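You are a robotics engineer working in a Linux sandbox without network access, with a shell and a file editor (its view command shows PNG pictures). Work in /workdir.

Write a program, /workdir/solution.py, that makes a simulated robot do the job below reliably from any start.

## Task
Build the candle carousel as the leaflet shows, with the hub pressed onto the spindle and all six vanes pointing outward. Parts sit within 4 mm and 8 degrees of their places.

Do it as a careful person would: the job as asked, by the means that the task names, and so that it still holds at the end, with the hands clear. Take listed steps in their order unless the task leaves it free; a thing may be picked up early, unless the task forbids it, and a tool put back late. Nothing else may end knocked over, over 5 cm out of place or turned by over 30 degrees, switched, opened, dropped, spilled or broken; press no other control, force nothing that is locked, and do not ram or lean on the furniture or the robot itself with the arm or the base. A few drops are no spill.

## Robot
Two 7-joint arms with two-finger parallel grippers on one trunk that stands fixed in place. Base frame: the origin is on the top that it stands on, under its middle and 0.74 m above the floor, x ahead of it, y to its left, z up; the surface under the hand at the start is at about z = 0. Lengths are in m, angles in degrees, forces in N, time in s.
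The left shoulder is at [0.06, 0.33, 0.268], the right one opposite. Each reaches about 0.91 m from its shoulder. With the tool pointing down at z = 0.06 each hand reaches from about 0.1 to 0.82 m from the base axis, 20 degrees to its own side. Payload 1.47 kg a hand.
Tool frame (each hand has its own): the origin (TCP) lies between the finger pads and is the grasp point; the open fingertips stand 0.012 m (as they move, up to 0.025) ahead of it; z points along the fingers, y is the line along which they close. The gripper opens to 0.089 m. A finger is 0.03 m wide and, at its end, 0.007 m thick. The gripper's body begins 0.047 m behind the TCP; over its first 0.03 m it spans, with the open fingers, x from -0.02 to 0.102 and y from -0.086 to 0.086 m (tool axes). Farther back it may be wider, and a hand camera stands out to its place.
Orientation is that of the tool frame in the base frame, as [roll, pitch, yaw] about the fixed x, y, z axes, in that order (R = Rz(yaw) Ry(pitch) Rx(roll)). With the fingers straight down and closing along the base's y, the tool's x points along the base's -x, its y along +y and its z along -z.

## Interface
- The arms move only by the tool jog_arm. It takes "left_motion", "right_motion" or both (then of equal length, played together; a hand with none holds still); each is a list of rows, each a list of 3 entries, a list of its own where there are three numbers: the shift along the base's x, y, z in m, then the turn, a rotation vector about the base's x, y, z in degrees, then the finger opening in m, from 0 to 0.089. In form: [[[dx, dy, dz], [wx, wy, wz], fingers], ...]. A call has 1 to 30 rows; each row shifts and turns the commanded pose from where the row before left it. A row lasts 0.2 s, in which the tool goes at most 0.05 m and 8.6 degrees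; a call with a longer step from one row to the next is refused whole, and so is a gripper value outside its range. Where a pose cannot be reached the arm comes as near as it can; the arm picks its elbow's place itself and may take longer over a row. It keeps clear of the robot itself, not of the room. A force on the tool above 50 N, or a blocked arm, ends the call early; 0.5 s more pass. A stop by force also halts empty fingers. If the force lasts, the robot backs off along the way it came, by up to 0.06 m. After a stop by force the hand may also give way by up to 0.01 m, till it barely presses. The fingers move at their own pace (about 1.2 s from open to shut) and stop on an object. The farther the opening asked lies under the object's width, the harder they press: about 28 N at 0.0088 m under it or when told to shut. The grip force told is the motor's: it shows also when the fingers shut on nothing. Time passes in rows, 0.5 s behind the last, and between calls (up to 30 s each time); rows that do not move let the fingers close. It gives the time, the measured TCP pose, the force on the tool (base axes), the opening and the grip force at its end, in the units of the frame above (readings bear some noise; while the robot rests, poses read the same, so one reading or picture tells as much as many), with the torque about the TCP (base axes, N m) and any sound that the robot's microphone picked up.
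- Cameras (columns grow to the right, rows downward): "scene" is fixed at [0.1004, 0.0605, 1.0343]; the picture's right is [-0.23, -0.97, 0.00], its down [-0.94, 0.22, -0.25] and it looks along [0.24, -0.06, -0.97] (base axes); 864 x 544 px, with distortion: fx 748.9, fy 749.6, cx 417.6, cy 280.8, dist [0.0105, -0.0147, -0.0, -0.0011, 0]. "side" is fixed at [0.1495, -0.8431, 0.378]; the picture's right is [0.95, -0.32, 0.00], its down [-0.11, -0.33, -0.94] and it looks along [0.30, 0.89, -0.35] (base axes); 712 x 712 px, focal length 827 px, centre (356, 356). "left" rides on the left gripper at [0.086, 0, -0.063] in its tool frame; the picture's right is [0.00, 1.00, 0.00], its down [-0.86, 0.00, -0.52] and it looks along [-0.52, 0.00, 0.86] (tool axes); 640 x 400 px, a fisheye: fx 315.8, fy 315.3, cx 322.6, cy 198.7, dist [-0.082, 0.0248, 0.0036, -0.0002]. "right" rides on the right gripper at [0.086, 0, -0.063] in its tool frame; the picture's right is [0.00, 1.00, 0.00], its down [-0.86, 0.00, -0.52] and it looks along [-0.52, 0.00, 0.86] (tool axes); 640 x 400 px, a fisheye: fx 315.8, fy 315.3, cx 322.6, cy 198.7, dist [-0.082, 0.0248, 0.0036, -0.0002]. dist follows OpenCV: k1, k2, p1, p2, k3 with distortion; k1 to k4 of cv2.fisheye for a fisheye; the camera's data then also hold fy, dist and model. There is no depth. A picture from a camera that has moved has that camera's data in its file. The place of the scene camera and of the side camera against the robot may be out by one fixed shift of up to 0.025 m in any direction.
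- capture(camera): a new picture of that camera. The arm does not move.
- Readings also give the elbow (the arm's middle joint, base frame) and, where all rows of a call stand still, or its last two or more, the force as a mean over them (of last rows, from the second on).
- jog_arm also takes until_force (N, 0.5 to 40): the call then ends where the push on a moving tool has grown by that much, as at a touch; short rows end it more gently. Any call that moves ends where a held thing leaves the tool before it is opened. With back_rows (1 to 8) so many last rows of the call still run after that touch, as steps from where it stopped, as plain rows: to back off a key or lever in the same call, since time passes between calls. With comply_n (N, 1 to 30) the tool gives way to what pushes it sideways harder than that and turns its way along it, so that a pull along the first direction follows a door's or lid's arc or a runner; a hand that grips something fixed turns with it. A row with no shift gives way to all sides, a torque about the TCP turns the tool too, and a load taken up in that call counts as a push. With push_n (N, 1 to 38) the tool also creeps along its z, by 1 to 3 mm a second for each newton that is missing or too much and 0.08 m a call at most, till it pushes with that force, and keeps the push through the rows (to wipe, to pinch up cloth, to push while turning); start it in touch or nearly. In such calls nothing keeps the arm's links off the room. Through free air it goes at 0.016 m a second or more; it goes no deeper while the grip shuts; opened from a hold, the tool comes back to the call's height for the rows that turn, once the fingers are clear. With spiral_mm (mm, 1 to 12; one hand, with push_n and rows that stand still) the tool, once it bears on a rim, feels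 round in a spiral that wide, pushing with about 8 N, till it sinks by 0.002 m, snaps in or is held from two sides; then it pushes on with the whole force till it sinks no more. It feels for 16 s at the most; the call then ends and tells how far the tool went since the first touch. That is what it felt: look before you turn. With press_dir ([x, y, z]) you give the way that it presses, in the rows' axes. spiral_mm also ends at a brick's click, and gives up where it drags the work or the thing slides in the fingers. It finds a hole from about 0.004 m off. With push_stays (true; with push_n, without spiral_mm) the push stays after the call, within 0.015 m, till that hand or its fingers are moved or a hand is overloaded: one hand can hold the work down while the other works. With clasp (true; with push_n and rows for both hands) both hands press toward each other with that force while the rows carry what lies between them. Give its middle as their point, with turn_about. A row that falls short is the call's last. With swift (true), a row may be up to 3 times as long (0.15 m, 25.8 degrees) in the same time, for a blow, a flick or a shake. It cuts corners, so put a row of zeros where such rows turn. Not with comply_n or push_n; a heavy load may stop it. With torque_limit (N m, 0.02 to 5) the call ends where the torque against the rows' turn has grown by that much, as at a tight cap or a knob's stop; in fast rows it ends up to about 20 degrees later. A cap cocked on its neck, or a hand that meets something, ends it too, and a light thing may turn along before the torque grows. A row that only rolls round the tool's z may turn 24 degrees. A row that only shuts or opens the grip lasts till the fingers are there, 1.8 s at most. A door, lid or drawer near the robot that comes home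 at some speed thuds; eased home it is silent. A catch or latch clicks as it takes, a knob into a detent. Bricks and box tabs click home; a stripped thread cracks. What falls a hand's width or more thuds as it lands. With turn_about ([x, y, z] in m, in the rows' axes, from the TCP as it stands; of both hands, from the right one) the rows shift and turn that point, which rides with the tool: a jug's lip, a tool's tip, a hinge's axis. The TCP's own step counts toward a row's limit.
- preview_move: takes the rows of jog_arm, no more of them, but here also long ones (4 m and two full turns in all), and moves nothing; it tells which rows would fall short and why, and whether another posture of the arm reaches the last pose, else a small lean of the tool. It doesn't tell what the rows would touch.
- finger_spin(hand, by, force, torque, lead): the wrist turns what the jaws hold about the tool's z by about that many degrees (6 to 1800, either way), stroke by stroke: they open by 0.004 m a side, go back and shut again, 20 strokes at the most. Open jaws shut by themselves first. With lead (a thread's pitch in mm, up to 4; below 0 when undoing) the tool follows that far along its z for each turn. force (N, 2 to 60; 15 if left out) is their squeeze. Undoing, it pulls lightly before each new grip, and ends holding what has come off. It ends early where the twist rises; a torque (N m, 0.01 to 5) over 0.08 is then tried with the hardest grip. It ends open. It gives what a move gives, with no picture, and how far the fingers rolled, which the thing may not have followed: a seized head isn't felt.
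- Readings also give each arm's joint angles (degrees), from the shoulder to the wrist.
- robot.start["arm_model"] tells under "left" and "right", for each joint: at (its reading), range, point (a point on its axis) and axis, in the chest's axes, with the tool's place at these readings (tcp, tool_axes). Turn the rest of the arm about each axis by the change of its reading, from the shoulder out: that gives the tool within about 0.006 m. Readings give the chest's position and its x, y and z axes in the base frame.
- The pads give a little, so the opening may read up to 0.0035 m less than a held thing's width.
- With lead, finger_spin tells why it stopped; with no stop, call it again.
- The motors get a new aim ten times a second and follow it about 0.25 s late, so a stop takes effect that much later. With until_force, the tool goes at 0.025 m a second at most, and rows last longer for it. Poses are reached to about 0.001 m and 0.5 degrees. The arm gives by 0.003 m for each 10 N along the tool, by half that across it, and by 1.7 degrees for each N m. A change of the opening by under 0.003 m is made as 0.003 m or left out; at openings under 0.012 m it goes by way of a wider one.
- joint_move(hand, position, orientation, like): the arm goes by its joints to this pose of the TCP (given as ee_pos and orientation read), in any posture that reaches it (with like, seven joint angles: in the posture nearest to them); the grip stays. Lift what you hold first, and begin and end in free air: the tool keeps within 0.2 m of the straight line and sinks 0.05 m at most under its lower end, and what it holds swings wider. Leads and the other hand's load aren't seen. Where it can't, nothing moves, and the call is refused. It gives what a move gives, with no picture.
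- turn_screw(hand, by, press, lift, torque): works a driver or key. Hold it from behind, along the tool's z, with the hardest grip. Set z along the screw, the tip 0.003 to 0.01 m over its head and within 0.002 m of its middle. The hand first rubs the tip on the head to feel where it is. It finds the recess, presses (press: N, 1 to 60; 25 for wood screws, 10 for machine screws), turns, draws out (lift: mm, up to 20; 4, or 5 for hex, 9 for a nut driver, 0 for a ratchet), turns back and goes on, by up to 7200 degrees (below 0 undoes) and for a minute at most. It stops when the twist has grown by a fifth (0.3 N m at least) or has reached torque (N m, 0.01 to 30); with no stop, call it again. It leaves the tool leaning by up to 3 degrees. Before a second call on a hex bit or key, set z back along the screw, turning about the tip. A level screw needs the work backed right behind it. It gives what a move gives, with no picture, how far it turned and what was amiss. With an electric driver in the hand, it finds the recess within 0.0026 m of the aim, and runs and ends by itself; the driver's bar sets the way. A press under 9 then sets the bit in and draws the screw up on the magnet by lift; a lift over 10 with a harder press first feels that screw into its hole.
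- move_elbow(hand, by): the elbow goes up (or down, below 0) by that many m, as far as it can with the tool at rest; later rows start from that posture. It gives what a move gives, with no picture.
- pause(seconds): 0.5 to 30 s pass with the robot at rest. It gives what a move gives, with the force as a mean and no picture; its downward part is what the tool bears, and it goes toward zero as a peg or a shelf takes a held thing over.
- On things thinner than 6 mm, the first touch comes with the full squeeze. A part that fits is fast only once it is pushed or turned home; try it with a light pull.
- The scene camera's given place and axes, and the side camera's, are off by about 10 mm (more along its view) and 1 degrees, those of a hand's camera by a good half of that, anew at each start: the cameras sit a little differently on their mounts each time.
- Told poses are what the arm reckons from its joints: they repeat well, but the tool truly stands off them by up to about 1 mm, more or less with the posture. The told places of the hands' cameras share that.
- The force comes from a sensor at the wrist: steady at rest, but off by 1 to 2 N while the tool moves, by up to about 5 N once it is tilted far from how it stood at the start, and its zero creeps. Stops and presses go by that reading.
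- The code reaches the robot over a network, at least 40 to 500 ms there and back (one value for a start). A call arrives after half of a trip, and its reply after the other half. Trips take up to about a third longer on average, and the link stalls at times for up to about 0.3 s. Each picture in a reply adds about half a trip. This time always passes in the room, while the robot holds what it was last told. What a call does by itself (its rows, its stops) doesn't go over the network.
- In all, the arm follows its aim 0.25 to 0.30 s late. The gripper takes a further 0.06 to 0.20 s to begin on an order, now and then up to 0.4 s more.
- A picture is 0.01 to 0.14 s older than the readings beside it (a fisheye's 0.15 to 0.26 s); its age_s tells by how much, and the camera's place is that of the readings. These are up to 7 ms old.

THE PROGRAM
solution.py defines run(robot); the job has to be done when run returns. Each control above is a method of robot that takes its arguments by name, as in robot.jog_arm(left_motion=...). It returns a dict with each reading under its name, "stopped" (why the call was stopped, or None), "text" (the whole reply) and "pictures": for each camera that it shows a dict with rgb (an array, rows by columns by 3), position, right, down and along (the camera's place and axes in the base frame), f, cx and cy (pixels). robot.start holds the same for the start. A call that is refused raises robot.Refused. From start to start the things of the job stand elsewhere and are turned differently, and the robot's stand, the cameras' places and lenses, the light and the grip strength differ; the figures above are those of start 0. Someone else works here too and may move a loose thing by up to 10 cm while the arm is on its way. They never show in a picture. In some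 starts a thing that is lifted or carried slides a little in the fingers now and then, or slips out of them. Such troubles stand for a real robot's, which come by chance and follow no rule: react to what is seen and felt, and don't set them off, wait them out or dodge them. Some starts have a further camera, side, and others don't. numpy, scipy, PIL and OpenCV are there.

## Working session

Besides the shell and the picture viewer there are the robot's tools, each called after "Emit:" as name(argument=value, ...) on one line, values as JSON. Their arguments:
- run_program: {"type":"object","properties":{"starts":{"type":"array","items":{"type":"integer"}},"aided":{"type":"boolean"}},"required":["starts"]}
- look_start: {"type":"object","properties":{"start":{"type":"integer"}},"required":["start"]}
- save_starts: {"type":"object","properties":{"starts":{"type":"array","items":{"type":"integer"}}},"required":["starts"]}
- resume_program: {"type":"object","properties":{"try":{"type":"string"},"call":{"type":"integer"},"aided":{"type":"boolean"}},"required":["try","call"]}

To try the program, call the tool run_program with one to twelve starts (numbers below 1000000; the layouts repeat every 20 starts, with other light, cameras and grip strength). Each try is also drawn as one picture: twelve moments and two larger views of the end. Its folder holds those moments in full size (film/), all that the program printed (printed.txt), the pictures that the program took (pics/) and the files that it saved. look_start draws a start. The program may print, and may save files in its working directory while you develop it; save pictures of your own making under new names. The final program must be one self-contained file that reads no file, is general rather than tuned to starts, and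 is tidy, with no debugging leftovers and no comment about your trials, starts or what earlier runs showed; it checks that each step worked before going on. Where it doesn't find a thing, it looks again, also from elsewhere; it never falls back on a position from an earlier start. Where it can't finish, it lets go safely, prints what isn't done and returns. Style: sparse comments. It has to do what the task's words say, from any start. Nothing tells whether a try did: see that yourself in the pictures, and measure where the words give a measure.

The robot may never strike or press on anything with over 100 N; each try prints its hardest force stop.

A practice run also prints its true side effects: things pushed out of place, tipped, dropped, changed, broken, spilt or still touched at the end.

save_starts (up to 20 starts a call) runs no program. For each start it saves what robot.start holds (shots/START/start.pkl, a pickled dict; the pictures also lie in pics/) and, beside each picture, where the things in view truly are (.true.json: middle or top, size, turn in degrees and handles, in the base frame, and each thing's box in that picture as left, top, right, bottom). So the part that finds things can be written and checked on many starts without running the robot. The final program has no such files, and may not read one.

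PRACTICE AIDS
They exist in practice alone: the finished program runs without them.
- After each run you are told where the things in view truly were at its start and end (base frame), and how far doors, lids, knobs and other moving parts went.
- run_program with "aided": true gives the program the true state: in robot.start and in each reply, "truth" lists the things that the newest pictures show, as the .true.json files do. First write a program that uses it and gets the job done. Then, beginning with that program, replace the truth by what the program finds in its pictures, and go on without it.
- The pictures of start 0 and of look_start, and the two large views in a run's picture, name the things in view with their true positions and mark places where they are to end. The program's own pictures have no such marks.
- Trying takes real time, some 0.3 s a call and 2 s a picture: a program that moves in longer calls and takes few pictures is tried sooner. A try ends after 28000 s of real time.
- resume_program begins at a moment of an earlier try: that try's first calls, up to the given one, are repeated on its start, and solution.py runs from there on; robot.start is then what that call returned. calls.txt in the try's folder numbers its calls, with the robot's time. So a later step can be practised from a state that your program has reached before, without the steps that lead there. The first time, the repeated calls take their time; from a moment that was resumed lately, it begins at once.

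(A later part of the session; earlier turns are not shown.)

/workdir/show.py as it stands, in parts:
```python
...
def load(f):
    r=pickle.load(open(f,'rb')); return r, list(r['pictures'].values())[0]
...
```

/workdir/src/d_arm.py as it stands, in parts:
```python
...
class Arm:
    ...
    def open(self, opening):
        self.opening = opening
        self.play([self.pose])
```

Emit:
run_program(starts=[1,3,6,13,17,18], aided=true)

```text
start 1: the program ran to its end; ended at 86 s after 36 calls; force stops 0; side effects: none; picture: runs/006_start1/film.png
truly, at the start (base frame, m): carousel base middle [0.326, -0.022, 0.02], turned -88.0 degrees; pillar middle [0.44, 0.385, 0.094], turned -90.0 degrees; pillar middle [0.44, 0.335, 0.094], turned -90.0 degrees; beeswax taper middle [0.44, 0.28, 0.044], turned -90.0 degrees; beeswax taper middle [0.44, 0.238, 0.044], turned -90.0 degrees; beeswax taper middle [0.44, 0.196, 0.044], turned -90.0 degrees; beeswax taper middle [0.44, 0.154, 0.044], turned -90.0 degrees; tree spindle middle [0.295, 0.35, 0.114], turned -90.0 degrees; top bridge middle [0.282, 0.244, 0.006], turned -13.0 degrees; vane middle [0.273, -0.206, 0.026], turned -90.0 degrees; vane middle [0.335, -0.206, 0.026], turned -90.0 degrees; vane middle [0.397, -0.206, 0.026], turned -90.0 degrees; vane middle [0.273, -0.348, 0.026], turned -90.0 degrees; vane middle [0.335, -0.348, 0.026], turned -90.0 degrees; vane middle [0.397, -0.348, 0.026], turned -90.0 degrees; vane hub middle [0.249, 0.136, 0.021], turned -106.0 degrees
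truly, at the end (base frame, m): carousel base middle [0.326, -0.022, 0.02], turned -88.0 degrees; pillar middle [0.44, 0.385, 0.094], turned -90.0 degrees; pillar middle [0.44, 0.335, 0.094], turned -90.0 degrees; beeswax taper middle [0.44, 0.28, 0.044], turned -90.0 degrees; beeswax taper middle [0.44, 0.238, 0.044], turned -90.0 degrees; beeswax taper middle [0.44, 0.196, 0.044], turned -90.0 degrees; beeswax taper middle [0.44, 0.154, 0.044], turned -90.0 degrees; tree spindle middle [0.295, 0.35, 0.114], turned -90.0 degrees; top bridge middle [0.282, 0.244, 0.006], turned -13.0 degrees; vane middle [0.273, -0.206, 0.026], turned -90.0 degrees; vane middle [0.335, -0.206, 0.026], turned -90.0 degrees; vane middle [0.397, -0.206, 0.026], turned -90.0 degrees; vane middle [0.273, -0.348, 0.026], turned -90.0 degrees; vane middle [0.335, -0.348, 0.026], turned -90.0 degrees; vane middle [0.397, -0.348, 0.026], turned -90.0 degrees; vane hub middle [0.249, 0.136, 0.021], turned -106.0 degrees
0.3 -0.1  0. ] gap 88.5 q[ 82 -20 -32 113  -3  81 111] right joints allow a turn about the tool's z of: [70.0, -340.0]
  #20 t49 jog r 17r  p[ 299.9 -518.8  360.1] o[-179.9    0.    50.2] F[-0.4  0.2  0.1] gap 88.5 q[ 81 -88 -32 116 -53 138 -15] right joints allow a turn about the tool's z of: [350.0, -100.0]
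  #21 t54 jog l 20r  p[304.6  28.3 324. ] o[180.   -7.   80.2] F[0.1 0.5 0.4] gap 88.8 q[-40 -54  60 112  38 100  94] left joints allow a turn about the tool's z of: [300.0, -70.0]
  #22 capture left
  #23 t57 jog l 12r  p[349. 213. 327.] o[180.   0.  10.] F[-0.1  0.2  0.2] gap 88.8 q[-23 -40  31 129  20  87  11] left joints allow a turn about the tool's z of: [290.0, -220.0]
  #24 capture left
  #25 t61 jog l 15r  p[346.9 209.1 330.6] o[179.8   3.  -80.2] F[0.1 0.3 0.2] gap 88.8 q[  1 -33  18 128   7  85 -65] left joints allow a turn about the tool's z of: [200.0, -320.0]
  #26 capture left
  #27 t64 jog l 11r  p[290.8 209.5 326.4] o[-179.8    0.1 -144.7] F[0.2 0.5 0. ] gap 88.8 q[  20  -44    5  137    4   86 -121] left joints allow a turn about the tool's z of: [160.0, -240.0]
  #28 capture left
    fingers: score 0.98 n 59 x [ 6.43 -0.3   0.85 -0.15  0.15  0.13  0.    0.    0.  ] err [0.59 0.47 0.22 0.28 0.26 0.1  0.   0.   0.  ] 
  #29 t70 jog l 9r  p[312.  -27.3 159.8] o[ 179.8    7.9 -160. ] F[0.2 0.3 0.4] gap 88.8 q[ 24  -2  34 132  -8  49 -97] left joints allow a turn about the tool's z of: [70.0, -270.0]
  #30 capture left
  #31 t74 jog l 17r  p[309.4  -0.1 158.1] o[180.  -10.1 -50.1] F[ 0.1 -0.1  0.3] gap 45.1 q[ 18 -14  36 144  12  38  -6] left joints allow a turn about the tool's z of: [180.0, -220.0]
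  #32 capture left
  #33 t79 jog l 17r  p[334.8  -8.  159.6] o[-179.7    8.    60. ] F[-0.1  0.2  0. ] gap 24.4 q[  4  -4  44 133  14  49  98] left joints allow a turn about the tool's z of: [270.0, -110.0]
  #34 capture left
    calibration: score 0.91 n 1278 x [ 5.19 -1.82  0.77 -0.82  0.72 -0.    0.65  1.15  0.26  0.1  -0.08  0.37  0.41  0.01 -0.01] err [0.09 0.13 0.11 0.03 0.03 0.04 0.03 0.03 0.12 0.03 0.04 0.05 0.08 0.04 0.13]  0.7345629334449768
  #35 t81 jog l 7r  p[334.5  -8.  359.6] o[-179.9    7.8   60. ] F[0.3 0.4 0.2] gap 88.8 q[ -1 -14  42 107  17  83  98] left joints allow a turn about the tool's z of: [280.0, -110.0]
  #36 t86 jog l 17r  p[299.5 520.2 359.3] o[180.    0.2 -49.9] F[0.  0.3 0.2] gap 88.8 q[ 14 -43 -33 124 -22  94 -63] left joints allow a turn about the tool's z of: [170.0, -350.0]
calls 36 pics 14 wall 72 cpu 6

start 3: the program ran to its end; ended at 80 s after 36 calls; force stops 0; side effects: none; picture: runs/006_start3/film.png
truly, at the start (base frame, m): carousel base middle [0.319, -0.007, 0.02], turned -87.0 degrees; pillar middle [0.44, 0.385, 0.094], turned -90.0 degrees; pillar middle [0.44, 0.335, 0.094], turned -90.0 degrees; beeswax taper middle [0.44, 0.28, 0.044], turned -90.0 degrees; beeswax taper middle [0.44, 0.238, 0.044], turned -90.0 degrees; beeswax taper middle [0.44, 0.196, 0.044], turned -90.0 degrees; beeswax taper middle [0.44, 0.154, 0.044], turned -90.0 degrees; tree spindle middle [0.295, 0.35, 0.114], turned -90.0 degrees; top bridge middle [0.189, 0.216, 0.006], turned 26.0 degrees; vane middle [0.273, -0.206, 0.026], turned -90.0 degrees; vane middle [0.335, -0.206, 0.026], turned -90.0 degrees; vane middle [0.397, -0.206, 0.026], turned -90.0 degrees; vane middle [0.273, -0.348, 0.026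], turned -90.0 degrees; vane middle [0.335, -0.348, 0.026], turned -90.0 degrees; vane middle [0.397, -0.348, 0.026], turned -90.0 degrees; vane hub middle [0.156, 0.032, 0.021], turned -74.0 degrees
truly, at the end (base frame, m): carousel base middle [0.319, -0.007, 0.02], turned -87.0 degrees; pillar middle [0.44, 0.385, 0.094], turned -90.0 degrees; pillar middle [0.44, 0.335, 0.094], turned -90.0 degrees; beeswax taper middle [0.44, 0.28, 0.044], turned -90.0 degrees; beeswax taper middle [0.44, 0.238, 0.044], turned -90.0 degrees; beeswax taper middle [0.44, 0.196, 0.044], turned -90.0 degrees; beeswax taper middle [0.44, 0.154, 0.044], turned -90.0 degrees; tree spindle middle [0.295, 0.35, 0.114], turned -90.0 degrees; top bridge middle [0.189, 0.216, 0.006], turned 26.0 degrees; vane middle [0.273, -0.206, 0.026], turned -90.0 degrees; vane middle [0.335, -0.206, 0.026], turned -90.0 degrees; vane middle [0.397, -0.206, 0.026], turned -90.0 degrees; vane middle [0.273, -0.348, 0.026], turned -90.0 degrees; vane middle [0.335, -0.348, 0.026], turned -90.0 degrees; vane middle [0.397, -0.348, 0.026], turned -90.0 degrees; vane hub middle [0.156, 0.032, 0.021], turned -74.0 degrees
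 -20 -38 112  -5  81 115] right joints allow a turn about the tool's z of: [60.0, -340.0]
  #20 t46 jog r 17r  p[ 299.1 -519.4  359.6] o[-180.     0.    50.2] F[-0.2  0.3 -0.1] gap 88.4 q[ 87 -92 -29 115 -55 143 -11] right joints allow a turn about the tool's z of: [350.0, -80.0]
  #21 t50 jog l 20r  p[304.8  26.9 321.8] o[-179.8   -6.7   79.8] F[-0.2  0.1 -0.2] gap 88.8 q[-39 -52  61 112  37  98  94] left joints allow a turn about the tool's z of: [300.0, -70.0]
  #22 capture left
  #23 t53 jog l 12r  p[350.  212.8 326. ] o[-180.    -0.2   10. ] F[-0.1  0.1 -0.2] gap 88.8 q[-21 -40  30 130  19  86  12] left joints allow a turn about the tool's z of: [290.0, -220.0]
  #24 capture left
  #25 t57 jog l 15r  p[346.2 208.5 331.6] o[179.6   3.  -79.7] F[-0.1  0.2 -0.1] gap 88.8 q[  2 -33  17 128   6  85 -64] left joints allow a turn about the tool's z of: [200.0, -320.0]
  #26 capture left
  #27 t60 jog l 11r  p[292.7 210.2 326.3] o[-179.7   -0.1 -145.1] F[ 0.1  0.2 -0.3] gap 88.8 q[  20  -43    5  137    4   86 -122] left joints allow a turn about the tool's z of: [150.0, -250.0]
  #28 capture left
    fingers: score 0.87 n 52 x [ 4.64 -3.08 -8.73 -0.04 -0.08 -0.26  0.    0.    0.  ] err [0.65 0.53 0.25 0.28 0.26 0.11 0.   0.   0.  ] 
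  #29 t65 jog l 9r  p[302.2 -13.  159.5] o[ 179.8    7.9 -160.2] F[-0.1  0.1 -0.1] gap 88.8 q[ 26  -6  32 135  -6  48 -99] left joints allow a turn about the tool's z of: [70.0, -310.0]
  #30 capture left
  #31 t69 jog l 17r  p[299.5  15.7 158.2] o[-179.9  -10.1  -49.9] F[-0.2  0.1  0. ] gap 44.8 q[ 15 -19  38 148  18  39 -10] left joints allow a turn about the tool's z of: [180.0, -220.0]
  #32 capture left
  #33 t73 jog l 17r  p[324.5   6.7 159.2] o[179.8   7.7  59.8] F[-0.1 -0.1  0. ] gap 23.6 q[ -5 -10  52 136  20  49  93] left joints allow a turn about the tool's z of: [270.0, -110.0]
  #34 capture left
    calibration: score 0.84 n 1188 x [ 3.88 -3.6  -8.95 -0.21  0.24 -0.32 -0.1   0.41  0.07  0.04 -0.01  0.15  0.22 -0.02 -0.08] err [0.11 0.14 0.12 0.03 0.03 0.05 0.03 0.03 0.13 0.04 0.04 0.06 0.09 0.04 0.14]  0.8174937963485718
  #35 t76 jog l 7r  p[324.9   7.3 360.6] o[179.7   7.9  60. ] F[-0.1  0.  -0.1] gap 88.8 q[ -6 -20  43 110  22  85  93] left joints allow a turn about the tool's z of: [280.0, -120.0]
  #36 t80 jog l 17r  p[298.9 519.7 360.4] o[-179.9    0.1  -49.8] F[ 0.  -0.1 -0.1] gap 88.8 q[ 12 -42 -32 124 -21  93 -64] left joints allow a turn about the tool's z of: [170.0, -350.0]
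calls 36 pics 14 wall 70 cpu 7

start 6: the program ran to its end; ended at 82 s after 36 calls; force stops 0; side effects: none; picture: runs/006_start6/film.png
truly, at the start (base frame, m): carousel base middle [0.317, -0.017, 0.02], turned -99.0 degrees; pillar middle [0.44, 0.385, 0.094], turned -90.0 degrees; pillar middle [0.44, 0.335, 0.094], turned -90.0 degrees; beeswax taper middle [0.44, 0.28, 0.044], turned -90.0 degrees; beeswax taper middle [0.44, 0.238, 0.044], turned -90.0 degrees; beeswax taper middle [0.44, 0.196, 0.044], turned -90.0 degrees; beeswax taper middle [0.44, 0.154, 0.044], turned -90.0 degrees; tree spindle middle [0.295, 0.35, 0.114], turned -90.0 degrees; top bridge middle [0.235, 0.201, 0.006], turned -31.0 degrees; vane middle [0.273, -0.206, 0.026], turned -90.0 degrees; vane middle [0.335, -0.206, 0.026], turned -90.0 degrees; vane middle [0.397, -0.206, 0.026], turned -90.0 degrees; vane middle [0.273, -0.348, 0.026], turned -90.0 degrees; vane middle [0.335, -0.348, 0.026], turned -90.0 degrees; vane middle [0.397, -0.348, 0.026], turned -90.0 degrees; vane hub middle [0.131, 0.059, 0.021], turned -91.0 degrees
truly, at the end (base frame, m): carousel base middle [0.317, -0.017, 0.02], turned -99.0 degrees; pillar middle [0.44, 0.385, 0.094], turned -90.0 degrees; pillar middle [0.44, 0.335, 0.094], turned -90.0 degrees; beeswax taper middle [0.44, 0.28, 0.044], turned -90.0 degrees; beeswax taper middle [0.44, 0.238, 0.044], turned -90.0 degrees; beeswax taper middle [0.44, 0.196, 0.044], turned -90.0 degrees; beeswax taper middle [0.44, 0.154, 0.044], turned -90.0 degrees; tree spindle middle [0.295, 0.35, 0.114], turned -90.0 degrees; top bridge middle [0.235, 0.201, 0.006], turned -31.0 degrees; vane middle [0.273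, -0.206, 0.026], turned -90.0 degrees; vane middle [0.335, -0.206, 0.026], turned -90.0 degrees; vane middle [0.397, -0.206, 0.026], turned -90.0 degrees; vane middle [0.273, -0.348, 0.026], turned -90.0 degrees; vane middle [0.335, -0.348, 0.026], turned -90.0 degrees; vane middle [0.397, -0.348, 0.026], turned -90.0 degrees; vane hub middle [0.131, 0.059, 0.021], turned -91.0 degrees
2  0.2 -0.4] gap 88.8 q[ 88 -22 -36 113  -5  82 115] right joints allow a turn about the tool's z of: [60.0, -340.0]
  #20 t47 jog r 17r  p[ 301.6 -520.7  360. ] o[180.   -0.1  50. ] F[0.1 0.2 0. ] gap 88.8 q[ 86 -91 -30 115 -55 142 -12] right joints allow a turn about the tool's z of: [260.0, -80.0]
  #21 t52 jog l 20r  p[304.6  26.2 321.9] o[179.7  -6.9  79.9] F[0.  0.2 0.4] gap 88.8 q[-38 -52  61 112  37  97  95] left joints allow a turn about the tool's z of: [300.0, -80.0]
  #22 capture left
  #23 t55 jog l 12r  p[350.5 212.4 325.6] o[-180.    -0.1    9.9] F[0.1 0.1 0. ] gap 88.8 q[-20 -39  30 130  18  86  12] left joints allow a turn about the tool's z of: [290.0, -220.0]
  #24 capture left
  #25 t58 jog l 14r  p[347.6 209.1 332. ] o[179.8   2.9 -80.1] F[ 0.2 -0.1  0.2] gap 88.8 q[  2 -33  16 128   6  85 -65] left joints allow a turn about the tool's z of: [200.0, -310.0]
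  #26 capture left
  #27 t61 jog l 11r  p[291.5 209.1 327. ] o[-179.7    0.2 -144.7] F[0.  0.  0.1] gap 88.8 q[  21  -44    4  137    3   86 -121] left joints allow a turn about the tool's z of: [160.0, -250.0]
  #28 capture left
    fingers: score 0.93 n 56 x [-8.06  7.29 -7.41 -0.05 -0.05  0.06  0.    0.    0.  ] err [0.61 0.52 0.23 0.28 0.26 0.09 0.   0.   0.  ] 
  #29 t67 jog l 9r  p[302.3 -22.  159.2] o[-179.9    8.  -160. ] F[0.  0.2 0.2] gap 88.8 q[ 26  -5  32 134  -7  48 -97] left joints allow a turn about the tool's z of: [80.0, -310.0]
  #30 capture left
  #31 t71 jog l 17r  p[300.2   6.3 158. ] o[-179.8  -10.   -50.1] F[ 0.   0.  -0.1] gap 44.8 q[ 18 -16  36 146  14  38  -7] left joints allow a turn about the tool's z of: [180.0, -220.0]
  #32 capture left
  #33 t75 jog l 17r  p[325.6  -3.2 159.9] o[179.8   7.9  60.1] F[0.1 0.2 0. ] gap 24.1 q[ -2  -8  49 135  18  49  96] left joints allow a turn about the tool's z of: [270.0, -110.0]
  #34 capture left
    calibration: score 0.85 n 1189 x [-8.1   6.75 -7.95 -0.14 -0.02  0.05 -0.78 -0.15  0.21 -0.03  0.02 -0.03  0.54 -0.01 -0.12] err [0.1  0.14 0.12 0.03 0.03 0.04 0.03 0.03 0.13 0.04 0.04 0.05 0.09 0.04 0.14]  0.8236055970191956
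  #35 t77 jog l 7r  p[324.8  -3.5 359.3] o[179.9   8.1  60.1] F[-0.2  0.2  0.2] gap 88.8 q[ -1 -17  41 109  19  83  96] left joints allow a turn about the tool's z of: [280.0, -110.0]
  #36 t81 jog l 17r  p[301.  520.5 358.9] o[179.9   0.  -50.2] F[ 0.  -0.2  0.3] gap 88.8 q[ 14 -43 -33 124 -22  94 -63] left joints allow a turn about the tool's z of: [170.0, -350.0]
calls 36 pics 14 wall 68 cpu 6

start 13: the program ran to its end; ended at 83 s after 36 calls; force stops 0; side effects: none; picture: runs/006_start13/film.png
truly, at the start (base frame, m): carousel base middle [0.347, -0.023, 0.02], turned -88.0 degrees; pillar middle [0.44, 0.385, 0.094], turned -90.0 degrees; pillar middle [0.44, 0.335, 0.094], turned -90.0 degrees; beeswax taper middle [0.44, 0.28, 0.044], turned -90.0 degrees; beeswax taper middle [0.44, 0.238, 0.044], turned -90.0 degrees; beeswax taper middle [0.44, 0.196, 0.044], turned -90.0 degrees; beeswax taper middle [0.44, 0.154, 0.044], turned -90.0 degrees; tree spindle middle [0.295, 0.35, 0.114], turned -90.0 degrees; top bridge middle [0.309, 0.16, 0.006], turned 2.0 degrees; vane middle [0.273, -0.206, 0.026], turned -90.0 degrees; vane middle [0.335, -0.206, 0.026], turned -90.0 degrees; vane middle [0.397, -0.206, 0.026], turned -90.0 degrees; vane middle [0.273, -0.348, 0.026], turned -90.0 degrees; vane middle [0.335, -0.348, 0.026], turned -90.0 degrees; vane middle [0.397, -0.348, 0.026], turned -90.0 degrees; vane hub middle [0.178, 0.074, 0.021], turned -65.0 degrees
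truly, at the end (base frame, m): carousel base middle [0.347, -0.023, 0.02], turned -88.0 degrees; pillar middle [0.44, 0.385, 0.094], turned -90.0 degrees; pillar middle [0.44, 0.335, 0.094], turned -90.0 degrees; beeswax taper middle [0.44, 0.28, 0.044], turned -90.0 degrees; beeswax taper middle [0.44, 0.238, 0.044], turned -90.0 degrees; beeswax taper middle [0.44, 0.196, 0.044], turned -90.0 degrees; beeswax taper middle [0.44, 0.154, 0.044], turned -90.0 degrees; tree spindle middle [0.295, 0.35, 0.114], turned -90.0 degrees; top bridge middle [0.309, 0.16, 0.006], turned 2.0 degrees; vane middle [0.273, -0.206, 0.026], turned -90.0 degrees; vane middle [0.335, -0.206, 0.026], turned -90.0 degrees; vane middle [0.397, -0.206, 0.026], turned -90.0 degrees; vane middle [0.273, -0.348, 0.026], turned -90.0 degrees; vane middle [0.335, -0.348, 0.026], turned -90.0 degrees; vane middle [0.397, -0.348, 0.026], turned -90.0 degrees; vane hub middle [0.178, 0.074, 0.021], turned -65.0 degrees
 88.8 q[ 87 -19 -39 110  -4  82 110] right joints allow a turn about the tool's z of: [70.0, -340.0]
  #20 t48 jog r 17r  p[ 298.9 -520.9  360. ] o[180.    0.2  49.8] F[-0.2  0.1 -0.2] gap 88.8 q[ 82 -89 -32 116 -54 140 -14] right joints allow a turn about the tool's z of: [260.0, -90.0]
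  #21 t52 jog l 20r  p[305.1  28.2 322.3] o[179.6  -7.1  80.3] F[0.1 0.1 0. ] gap 88.8 q[-39 -53  60 112  38  98  94] left joints allow a turn about the tool's z of: [300.0, -70.0]
  #22 capture left
  #23 t56 jog l 12r  p[349.5 211.8 325.9] o[-179.8   -0.1    9.6] F[-0.1  0.5 -0.5] gap 88.8 q[-20 -39  30 130  18  86  12] left joints allow a turn about the tool's z of: [290.0, -220.0]
  #24 capture left
  #25 t59 jog l 14r  p[345.7 210.1 331.1] o[-179.8    3.   -80. ] F[ 0.   0.1 -0.3] gap 88.8 q[  1 -34  17 129   7  85 -65] left joints allow a turn about the tool's z of: [200.0, -320.0]
  #26 capture left
  #27 t62 jog l 11r  p[291.6 208.9 325.3] o[ 179.7    0.2 -144.9] F[ 0.   0.4 -0.2] gap 88.8 q[  20  -43    5  137    3   86 -121] left joints allow a turn about the tool's z of: [150.0, -250.0]
  #28 capture left
    fingers: score 0.92 n 55 x [-3.37 -1.02 -5.23 -0.06  0.09 -0.01  0.    0.    0.  ] err [0.62 0.51 0.24 0.28 0.25 0.11 0.   0.   0.  ] 
  #29 t68 jog l 9r  p[332.9 -30.6 159.2] o[-180.     7.8 -160.1] F[0.5 0.1 0.1] gap 88.8 q[ 27   0  29 129 -10  49 -98] left joints allow a turn about the tool's z of: [70.0, -270.0]
  #30 capture left
  #31 t72 jog l 17r  p[330.2  -3.5 158.1] o[-180.   -10.3  -50.4] F[ 0.   0.  -0.5] gap 45.2 q[ 22 -10  29 142   8  37  -5] left joints allow a turn about the tool's z of: [170.0, -220.0]
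  #32 capture left
  #33 t76 jog l 17r  p[355.8 -12.5 159.1] o[179.9   8.4  60.3] F[-0.2  0.  -0.3] gap 24.4 q[ 14   0  32 130  11  48  99] left joints allow a turn about the tool's z of: [270.0, -70.0]
  #34 capture left
    calibration: score 0.91 n 1282 x [-4.15 -1.34 -5.45 -0.12  0.38 -0.15 -0.31  0.2  -0.02  0.02 -0.01  0.24  0.25 -0.01 -0.14] err [0.09 0.14 0.11 0.03 0.03 0.04 0.03 0.03 0.12 0.03 0.04 0.05 0.09 0.04 0.13]  0.8177221417427063
  #35 t79 jog l 7r  p[355.3 -12.3 360.4] o[179.8   8.5  60.2] F[ 0.2  0.3 -0.3] gap 88.8 q[ 13  -8  29 104  12  82 101] left joints allow a turn about the tool's z of: [270.0, -70.0]
  #36 t83 jog l 17r  p[300.3 520.  358.3] o[-179.8   -0.3  -50.1] F[ 0.2  0.3 -0.5] gap 88.8 q[ 20 -46 -36 124 -25  95 -60] left joints allow a turn about the tool's z of: [170.0, -350.0]
calls 36 pics 14 wall 68 cpu 6

start 17: the program ran to its end; ended at 83 s after 36 calls; force stops 0; side effects: none; picture: runs/006_start17/film.png
truly, at the start (base frame, m): carousel base middle [0.345, -0.003, 0.02], turned -91.0 degrees; pillar middle [0.44, 0.385, 0.094], turned -90.0 degrees; pillar middle [0.44, 0.335, 0.094], turned -90.0 degrees; beeswax taper middle [0.44, 0.28, 0.044], turned -90.0 degrees; beeswax taper middle [0.44, 0.238, 0.044], turned -90.0 degrees; beeswax taper middle [0.44, 0.196, 0.044], turned -90.0 degrees; beeswax taper middle [0.44, 0.154, 0.044], turned -90.0 degrees; tree spindle middle [0.295, 0.35, 0.114], turned -90.0 degrees; top bridge middle [0.211, 0.233, 0.006], turned 4.0 degrees; vane middle [0.273, -0.206, 0.026], turned -90.0 degrees; vane middle [0.335, -0.206, 0.026], turned -90.0 degrees; vane middle [0.397, -0.206, 0.026], turned -90.0 degrees; vane middle [0.273, -0.348, 0.026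], turned -90.0 degrees; vane middle [0.335, -0.348, 0.026], turned -90.0 degrees; vane middle [0.397, -0.348, 0.026], turned -90.0 degrees; vane hub middle [0.334, 0.152, 0.021], turned -79.0 degrees
truly, at the end (base frame, m): carousel base middle [0.345, -0.003, 0.02], turned -91.0 degrees; pillar middle [0.44, 0.385, 0.094], turned -90.0 degrees; pillar middle [0.44, 0.335, 0.094], turned -90.0 degrees; beeswax taper middle [0.44, 0.28, 0.044], turned -90.0 degrees; beeswax taper middle [0.44, 0.238, 0.044], turned -90.0 degrees; beeswax taper middle [0.44, 0.196, 0.044], turned -90.0 degrees; beeswax taper middle [0.44, 0.154, 0.044], turned -90.0 degrees; tree spindle middle [0.295, 0.35, 0.114], turned -90.0 degrees; top bridge middle [0.211, 0.233, 0.006], turned 4.0 degrees; vane middle [0.273, -0.206, 0.026], turned -90.0 degrees; vane middle [0.335, -0.206, 0.026], turned -90.0 degrees; vane middle [0.397, -0.206, 0.026], turned -90.0 degrees; vane middle [0.273, -0.348, 0.026], turned -90.0 degrees; vane middle [0.335, -0.348, 0.026], turned -90.0 degrees; vane middle [0.397, -0.348, 0.026], turned -90.0 degrees; vane hub middle [0.334, 0.152, 0.021], turned -79.0 degrees
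88.8 q[ 58 -12 -14 108   5  81 104] right joints allow a turn about the tool's z of: [70.0, -340.0]
  #20 t47 jog r 17r  p[ 301.  -521.3  360. ] o[179.7   0.1  50.3] F[0.4 0.  0.3] gap 88.8 q[ 63 -76 -40 119 -48 122 -29] right joints allow a turn about the tool's z of: [260.0, -160.0]
  #21 t52 jog l 20r  p[305.3  26.9 321.9] o[179.9  -6.6  80.3] F[-0.1  0.1 -0.1] gap 88.8 q[-15 -28  55 114  17  86 114] left joints allow a turn about the tool's z of: [310.0, -90.0]
  #22 capture left
  #23 t55 jog l 12r  p[350.2 211.4 325.9] o[179.9  -0.4  10.1] F[-0.1 -0.3 -0.1] gap 88.8 q[  3 -34  14 130   8  82  24] left joints allow a turn about the tool's z of: [290.0, -220.0]
  #24 capture left
  #25 t59 jog l 15r  p[346.6 209.  331.5] o[-179.7    2.9  -79.9] F[ 0.  -0.1 -0.2] gap 88.8 q[ 23 -32   1 129  -2  84 -55] left joints allow a turn about the tool's z of: [200.0, -320.0]
  #26 capture left
  #27 t62 jog l 11r  p[291.7 209.5 326.1] o[-179.8   -0.1 -145.1] F[ 0.  -0.2 -0.2] gap 88.8 q[  41  -44   -9  137   -6   87 -110] left joints allow a turn about the tool's z of: [150.0, -320.0]
  #28 capture left
    fingers: score 0.97 n 58 x [-3.9   0.61 -6.46  0.03  0.1   0.2   0.    0.    0.  ] err [0.62 0.51 0.23 0.28 0.25 0.1  0.   0.   0.  ] 
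  #29 t68 jog l 9r  p[330.  -10.3 160.1] o[ 179.9    8.  -159.9] F[-0.2 -0.1 -0.3] gap 88.8 q[ 49  -3   6 133 -10  48 -98] left joints allow a turn about the tool's z of: [70.0, -270.0]
  #30 capture left
  #31 t72 jog l 17r  p[327.   16.9 156.9] o[179.9 -10.  -50.2] F[-0.1 -0.6  0. ] gap 44.9 q[ 40 -12  10 145   4  37  -4] left joints allow a turn about the tool's z of: [180.0, -220.0]
  #32 capture left
  #33 t76 jog l 17r  p[353.3   9.  159.8] o[-179.9    7.9   60. ] F[-0.4 -0.3  0.2] gap 24.1 q[ 30  -3  15 133  11  49  97] left joints allow a turn about the tool's z of: [270.0, -80.0]
  #34 capture left
    calibration: score 0.85 n 1204 x [-4.12  0.91 -6.54  0.38  0.27  0.27 -0.97  0.3  -0.36  0.    0.03  0.06  0.17  0.06  0.22] err [0.11 0.15 0.12 0.03 0.03 0.05 0.03 0.03 0.13 0.04 0.04 0.06 0.09 0.04 0.14]  0.8245580196380615
  #35 t78 jog l 7r  p[353.3   9.3 360. ] o[179.9   8.3  60.1] F[-0.3 -0.2 -0.1] gap 88.8 q[ 28 -11  14 107  11  82 100] left joints allow a turn about the tool's z of: [280.0, -70.0]
  #36 t83 jog l 17r  p[301.3 519.6 359.6] o[-179.7   -0.3  -50. ] F[-0.1 -0.2 -0.1] gap 88.8 q[ 40 -58 -42 122 -36 105 -46] left joints allow a turn about the tool's z of: [170.0, -260.0]
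calls 36 pics 14 wall 70 cpu 6

start 18: the program ran to its end; ended at 93 s after 36 calls; force stops 0; side effects: none; picture: runs/006_start18/film.png
truly, at the start (base frame, m): carousel base middle [0.314, -0.018, 0.02], turned -78.0 degrees; pillar middle [0.44, 0.385, 0.094], turned -90.0 degrees; pillar middle [0.44, 0.335, 0.094], turned -90.0 degrees; beeswax taper middle [0.44, 0.28, 0.044], turned -90.0 degrees; beeswax taper middle [0.44, 0.238, 0.044], turned -90.0 degrees; beeswax taper middle [0.44, 0.196, 0.044], turned -90.0 degrees; beeswax taper middle [0.44, 0.154, 0.044], turned -90.0 degrees; tree spindle middle [0.295, 0.35, 0.114], turned -90.0 degrees; top bridge middle [0.247, 0.245, 0.006], turned 6.0 degrees; vane middle [0.273, -0.206, 0.026], turned -90.0 degrees; vane middle [0.335, -0.206, 0.026], turned -90.0 degrees; vane middle [0.397, -0.206, 0.026], turned -90.0 degrees; vane middle [0.273, -0.348, 0.026], turned -90.0 degrees; vane middle [0.335, -0.348, 0.026], turned -90.0 degrees; vane middle [0.397, -0.348, 0.026], turned -90.0 degrees; vane hub middle [0.252, 0.154, 0.021], turned -91.0 degrees
truly, at the end (base frame, m): carousel base middle [0.314, -0.018, 0.02], turned -78.0 degrees; pillar middle [0.44, 0.385, 0.094], turned -90.0 degrees; pillar middle [0.44, 0.335, 0.094], turned -90.0 degrees; beeswax taper middle [0.44, 0.28, 0.044], turned -90.0 degrees; beeswax taper middle [0.44, 0.238, 0.044], turned -90.0 degrees; beeswax taper middle [0.44, 0.196, 0.044], turned -90.0 degrees; beeswax taper middle [0.44, 0.154, 0.044], turned -90.0 degrees; tree spindle middle [0.295, 0.35, 0.114], turned -90.0 degrees; top bridge middle [0.247, 0.245, 0.006], turned 6.0 degrees; vane middle [0.273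, -0.206, 0.026], turned -90.0 degrees; vane middle [0.335, -0.206, 0.026], turned -90.0 degrees; vane middle [0.397, -0.206, 0.026], turned -90.0 degrees; vane middle [0.273, -0.348, 0.026], turned -90.0 degrees; vane middle [0.335, -0.348, 0.026], turned -90.0 degrees; vane middle [0.397, -0.348, 0.026], turned -90.0 degrees; vane hub middle [0.252, 0.154, 0.021], turned -91.0 degrees
0.2 0.3 0. ] gap 88.8 q[ 83 -21 -31 114  -4  81 114] right joints allow a turn about the tool's z of: [70.0, -340.0]
  #20 t53 jog r 17r  p[ 301.1 -519.   359.8] o[179.9  -0.2  50.1] F[ 0.2  0.1 -0.1] gap 88.8 q[ 83 -89 -32 116 -54 140 -14] right joints allow a turn about the tool's z of: [350.0, -90.0]
  #21 t58 jog l 20r  p[304.7  28.5 322. ] o[-179.8   -6.9   79.9] F[0.2 0.2 0. ] gap 88.8 q[-38 -51  61 112  36  98  95] left joints allow a turn about the tool's z of: [300.0, -80.0]
  #22 capture left
  #23 t62 jog l 12r  p[349.8 213.1 326.2] o[180.    0.   10.2] F[0.1 0.2 0.2] gap 88.8 q[-20 -39  30 130  18  86  12] left joints allow a turn about the tool's z of: [290.0, -220.0]
  #24 capture left
  #25 t66 jog l 15r  p[345.8 208.4 331.7] o[179.8   2.9 -79.9] F[0.3 0.4 0.3] gap 88.8 q[  2 -33  16 128   6  85 -64] left joints allow a turn about the tool's z of: [200.0, -320.0]
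  #26 capture left
  #27 t70 jog l 11r  p[292.1 209.9 326.4] o[-179.8    0.3 -144.8] F[ 0.  -0.1  0.3] gap 88.8 q[  21  -43    4  137    3   86 -121] left joints allow a turn about the tool's z of: [160.0, -250.0]
  #28 capture left
    fingers: score 1.00 n 60 x [-4.64 -1.59  4.33 -0.11 -0.01  0.66  0.    0.    0.  ] err [0.58 0.45 0.22 0.27 0.25 0.1  0.   0.   0.  ] 
  #29 t76 jog l 9r  p[299.5 -24.5 158.9] o[ 179.9    7.8 -160. ] F[0.2 0.  0.2] gap 88.8 q[ 26  -4  32 134  -7  49 -97] left joints allow a turn about the tool's z of: [80.0, -270.0]
  #30 capture left
  #31 t81 jog l 17r  p[296.4   2.8 158.3] o[179.8  -9.9 -50.1] F[ 0.3 -0.1  0. ] gap 45.2 q[ 19 -16  36 146  14  38  -7] left joints allow a turn about the tool's z of: [180.0, -210.0]
  #32 capture left
  #33 t86 jog l 17r  p[323.7  -5.1 159.4] o[-179.8    7.6   60.1] F[0. 0. 0.] gap 23.9 q[ -2  -7  50 134  17  49  97] left joints allow a turn about the tool's z of: [270.0, -110.0]
  #34 capture left
    calibration: score 0.89 n 1264 x [-3.49 -2.6   3.91 -0.36 -0.49  0.86 -0.06 -0.61  0.17 -0.05 -0.05 -0.45  0.54 -0.02 -0.06] err [0.09 0.13 0.11 0.02 0.03 0.04 0.03 0.03 0.12 0.04 0.04 0.05 0.08 0.04 0.13]  0.8205080628395081
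  #35 t89 jog l 7r  p[323.3  -4.9 360. ] o[-179.8    7.8   60.2] F[0.  0.3 0.1] gap 88.8 q[ -1 -17  41 108  19  84  97] left joints allow a turn about the tool's z of: [280.0, -110.0]
  #36 t93 jog l 17r  p[300.3 520.7 360. ] o[179.8   0.  -49.7] F[ 0.1 -0.1  0.2] gap 88.8 q[ 16 -43 -34 124 -23  94 -62] left joints allow a turn about the tool's z of: [170.0, -350.0]
calls 36 pics 14 wall 77 cpu 6
```

View /workdir/runs/006_start18/film.png

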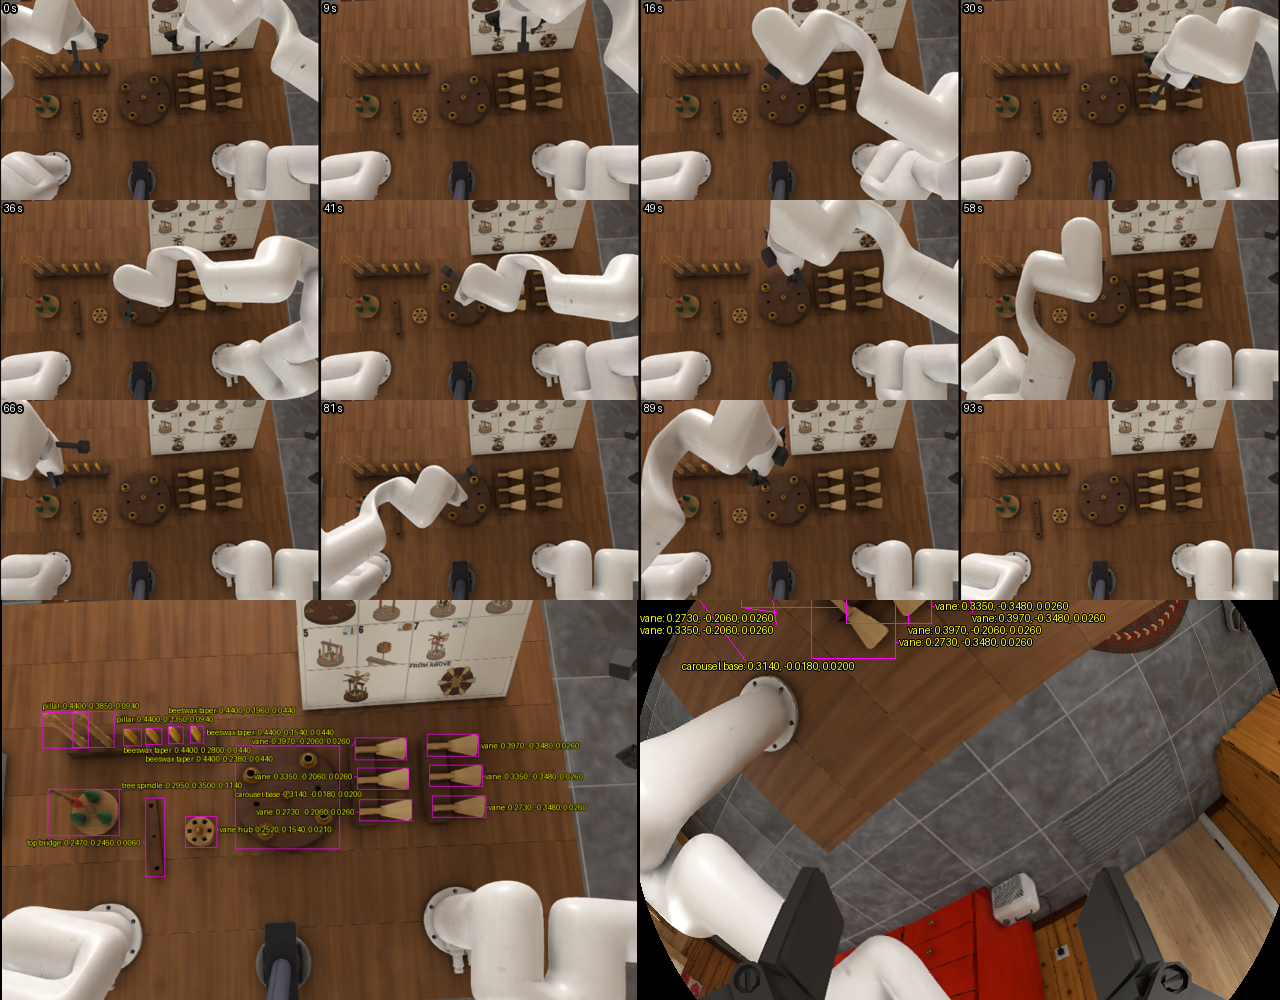

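```bash
cd /workdir && grep -E "jog r" runs/006_start18/printed.txt | cut -c1-150; python3 - <<'EOF'
import pickle,numpy as np
L=pickle.load(open('/workdir/runs/006_start18/log.pkl','rb'))
for n,(name,kw,r) in enumerate(L):
    if name in('start','jog_arm') and n<21: print(n,r['right_elbow'],r['left_elbow'])
m=L[0][2]['arm_model']
for s in m: print(s,m[s] if s not in('left','right') else [(j['range'],j['point'],j['axis']) for j in m[s]['joints']] if 'joints' in m[s] else m[s])
EOF
```

```text
  #2 t4 jog r 6r  p[ 425.8 -181.5  360. ] o[ 179.9    0.1 -180. ] F[ 0.   0.  -0.1] gap 88.8 q[  82  -26  -46  111  -18   87 -141] right joints allow 
  #4 t16 jog r 30r  p[320.8 -50.  326.8] o[176.5  -4.7 -43. ] F[ 0.1  0.2 -0.1] gap 88.8 q[ 52 -16  -2 116  -5  83  94] right joints allow a turn abou
  #5 t18 jog r 7r  p[303.2 -27.4 321.7] o[180.  -7. -80.] F[-0.2  0.   0.2] gap 88.8 q[ 48 -14   6 115  -4  83 134] right joints allow a turn about th
  #7 t22 jog r 12r  p[ 350.4 -212.7  326.5] o[180.    0.2 -10. ] F[0.1 0.1 0.1] gap 88.8 q[ 54 -36 -23 130 -13  84  46] right joints allow a turn abou
  #9 t27 jog r 15r  p[ 346.7 -208.8  331.9] o[179.9   2.8  80.4] F[ 0.1  0.  -0.2] gap 88.8 q[ 78 -42 -36 127 -25  92 -30] right joints allow a turn a
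  #11 t30 jog r 11r  p[ 292.6 -209.   326.1] o[-179.8    0.2  145.1] F[ 0.1  0.3 -0.1] gap 88.8 q[ 92 -61 -36 134 -31 100 -78] right joints allow a tu
  #13 t36 jog r 8r  p[300.8 -10.8 160. ] o[-179.9    7.6  159.7] F[0.1 0.1 0. ] gap 88.8 q[126 -23 -66 138 -35  56 -78] right joints allow a turn abou
  #15 t41 jog r 17r  p[297.7 -37.3 158.9] o[180.   -9.7  50.3] F[-0.2  0.1  0.2] gap 45.2 q[ 95 -26 -45 150 -28  42  21] right joints allow a turn abo
  #17 t46 jog r 17r  p[323.  -29.5 159.7] o[-179.9    7.8  -60. ] F[0.3 0.  0.1] gap 23.9 q[ 83 -12 -37 140   0  47 106] right joints allow a turn abo
  #19 t49 jog r 7r  p[322.8 -30.3 360.5] o[-179.8    7.9  -60. ] F[0.2 0.3 0. ] gap 88.8 q[ 83 -21 -31 114  -4  81 114] right joints allow a turn abou
  #20 t53 jog r 17r  p[ 301.1 -519.   359.8] o[179.9  -0.2  50.1] F[ 0.2  0.1 -0.1] gap 88.8 q[ 83 -89 -32 116 -54 140 -14] right joints allow a turn 
0 [0.086, -0.438, 0.5439] [0.062, 0.344, 0.5648]
1 [0.086, -0.438, 0.5439] [0.0572, 0.347, 0.5649]
2 [0.0839, -0.4299, 0.5469] [0.0572, 0.347, 0.5649]
3 [0.0839, -0.4299, 0.5469] [-0.0769, 0.3391, 0.532]
4 [0.0441, -0.3531, 0.5639] [-0.0769, 0.3391, 0.532]
5 [0.044, -0.3411, 0.5652] [-0.0769, 0.3391, 0.532]
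7 [-0.002, -0.449, 0.534] [-0.0769, 0.3391, 0.532]
9 [0.056, -0.4991, 0.513] [-0.0769, 0.3391, 0.532]
11 [0.1, -0.5631, 0.449] [-0.0769, 0.3391, 0.532]
13 [0.1549, -0.379, 0.5462] [-0.0769, 0.3391, 0.532]
15 [0.1061, -0.42, 0.5481] [-0.0769, 0.3391, 0.532]
17 [0.0891, -0.354, 0.563] [-0.0769, 0.3391, 0.532]
19 [0.079, -0.396, 0.5581] [-0.0769, 0.3391, 0.532]
20 [0.0511, -0.624, 0.3161] [-0.0769, 0.3391, 0.532]
left {'at': [39.27, -11.19, -13.37, 126.2, -2.85, 64.75, -152.65], 'range': [[-175.0, 175.0], [-116.0, 118.0], [-175.0, 175.0], [-3.0, 181.0], [-175.0, 175.0], [-95.0, 178.0], [-175.0, 175.0]], 'point': [[0.06, 0.33, 0.0], [0.06, 0.33, 0.0], [0.016, 0.366, 0.2875], [0.0625, 0.3437, 0.2974], [0.3686, 0.1896, 0.2211], [0.3686, 0.1896, 0.2211], [0.4361, 0.1547, 0.1241]], 'axis': [[0.0, 0.0, -1.0], [0.633, 0.7741, 0.0], [0.1502, -0.1228, -0.981], [0.4402, 0.8968, -0.0449], [-0.8031, 0.4156, 0.4271], [0.4596, 0.8881, 0.0001], [0.0004, -0.0003, 1.0]], 'slides': [False, False, False, False, False, False, False], 'tcp': [0.436, 0.1547, -0.0257], 'tool_axes': [[-1.0, 0.0002, 0.0004], [0.0002, 1.0, 0.0003], [-0.0004, 0.0003, -1.0]]}
right {'at': [81.85, -26.88, -51.25, 126.86, -21.76, 71.85, -139.19], 'range': [[-175.0, 175.0], [-116.0, 118.0], [-175.0, 175.0], [-3.0, 181.0], [-175.0, 175.0], [-95.0, 178.0], [-175.0, 175.0]], 'point': [[0.06, -0.33, 0.0], [0.06, -0.33, 0.0], [0.0412, -0.4611, 0.2614], [0.0859, -0.4379, 0.2762], [0.3679, -0.2321, 0.239], [0.3679, -0.2321, 0.239], [0.4256, -0.1822, 0.1422]], 'axis': [[0.0, 0.0, 1.0], [-0.9899, 0.1418, 0.0], [-0.0641, -0.4476, 0.8919], [-0.5209, 0.7774, 0.3526], [0.7195, 0.6221, -0.3087], [-0.6541, 0.7564, 0.0001], [0.0022, 0.002, -1.0]], 'slides': [False, False, False, False, False, False, False], 'tcp': [0.426, -0.1819, -0.0076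], 'tool_axes': [[-1.0, -0.0007, -0.0022], [-0.0007, 1.0, 0.002], [0.0022, 0.002, -1.0]]}
```

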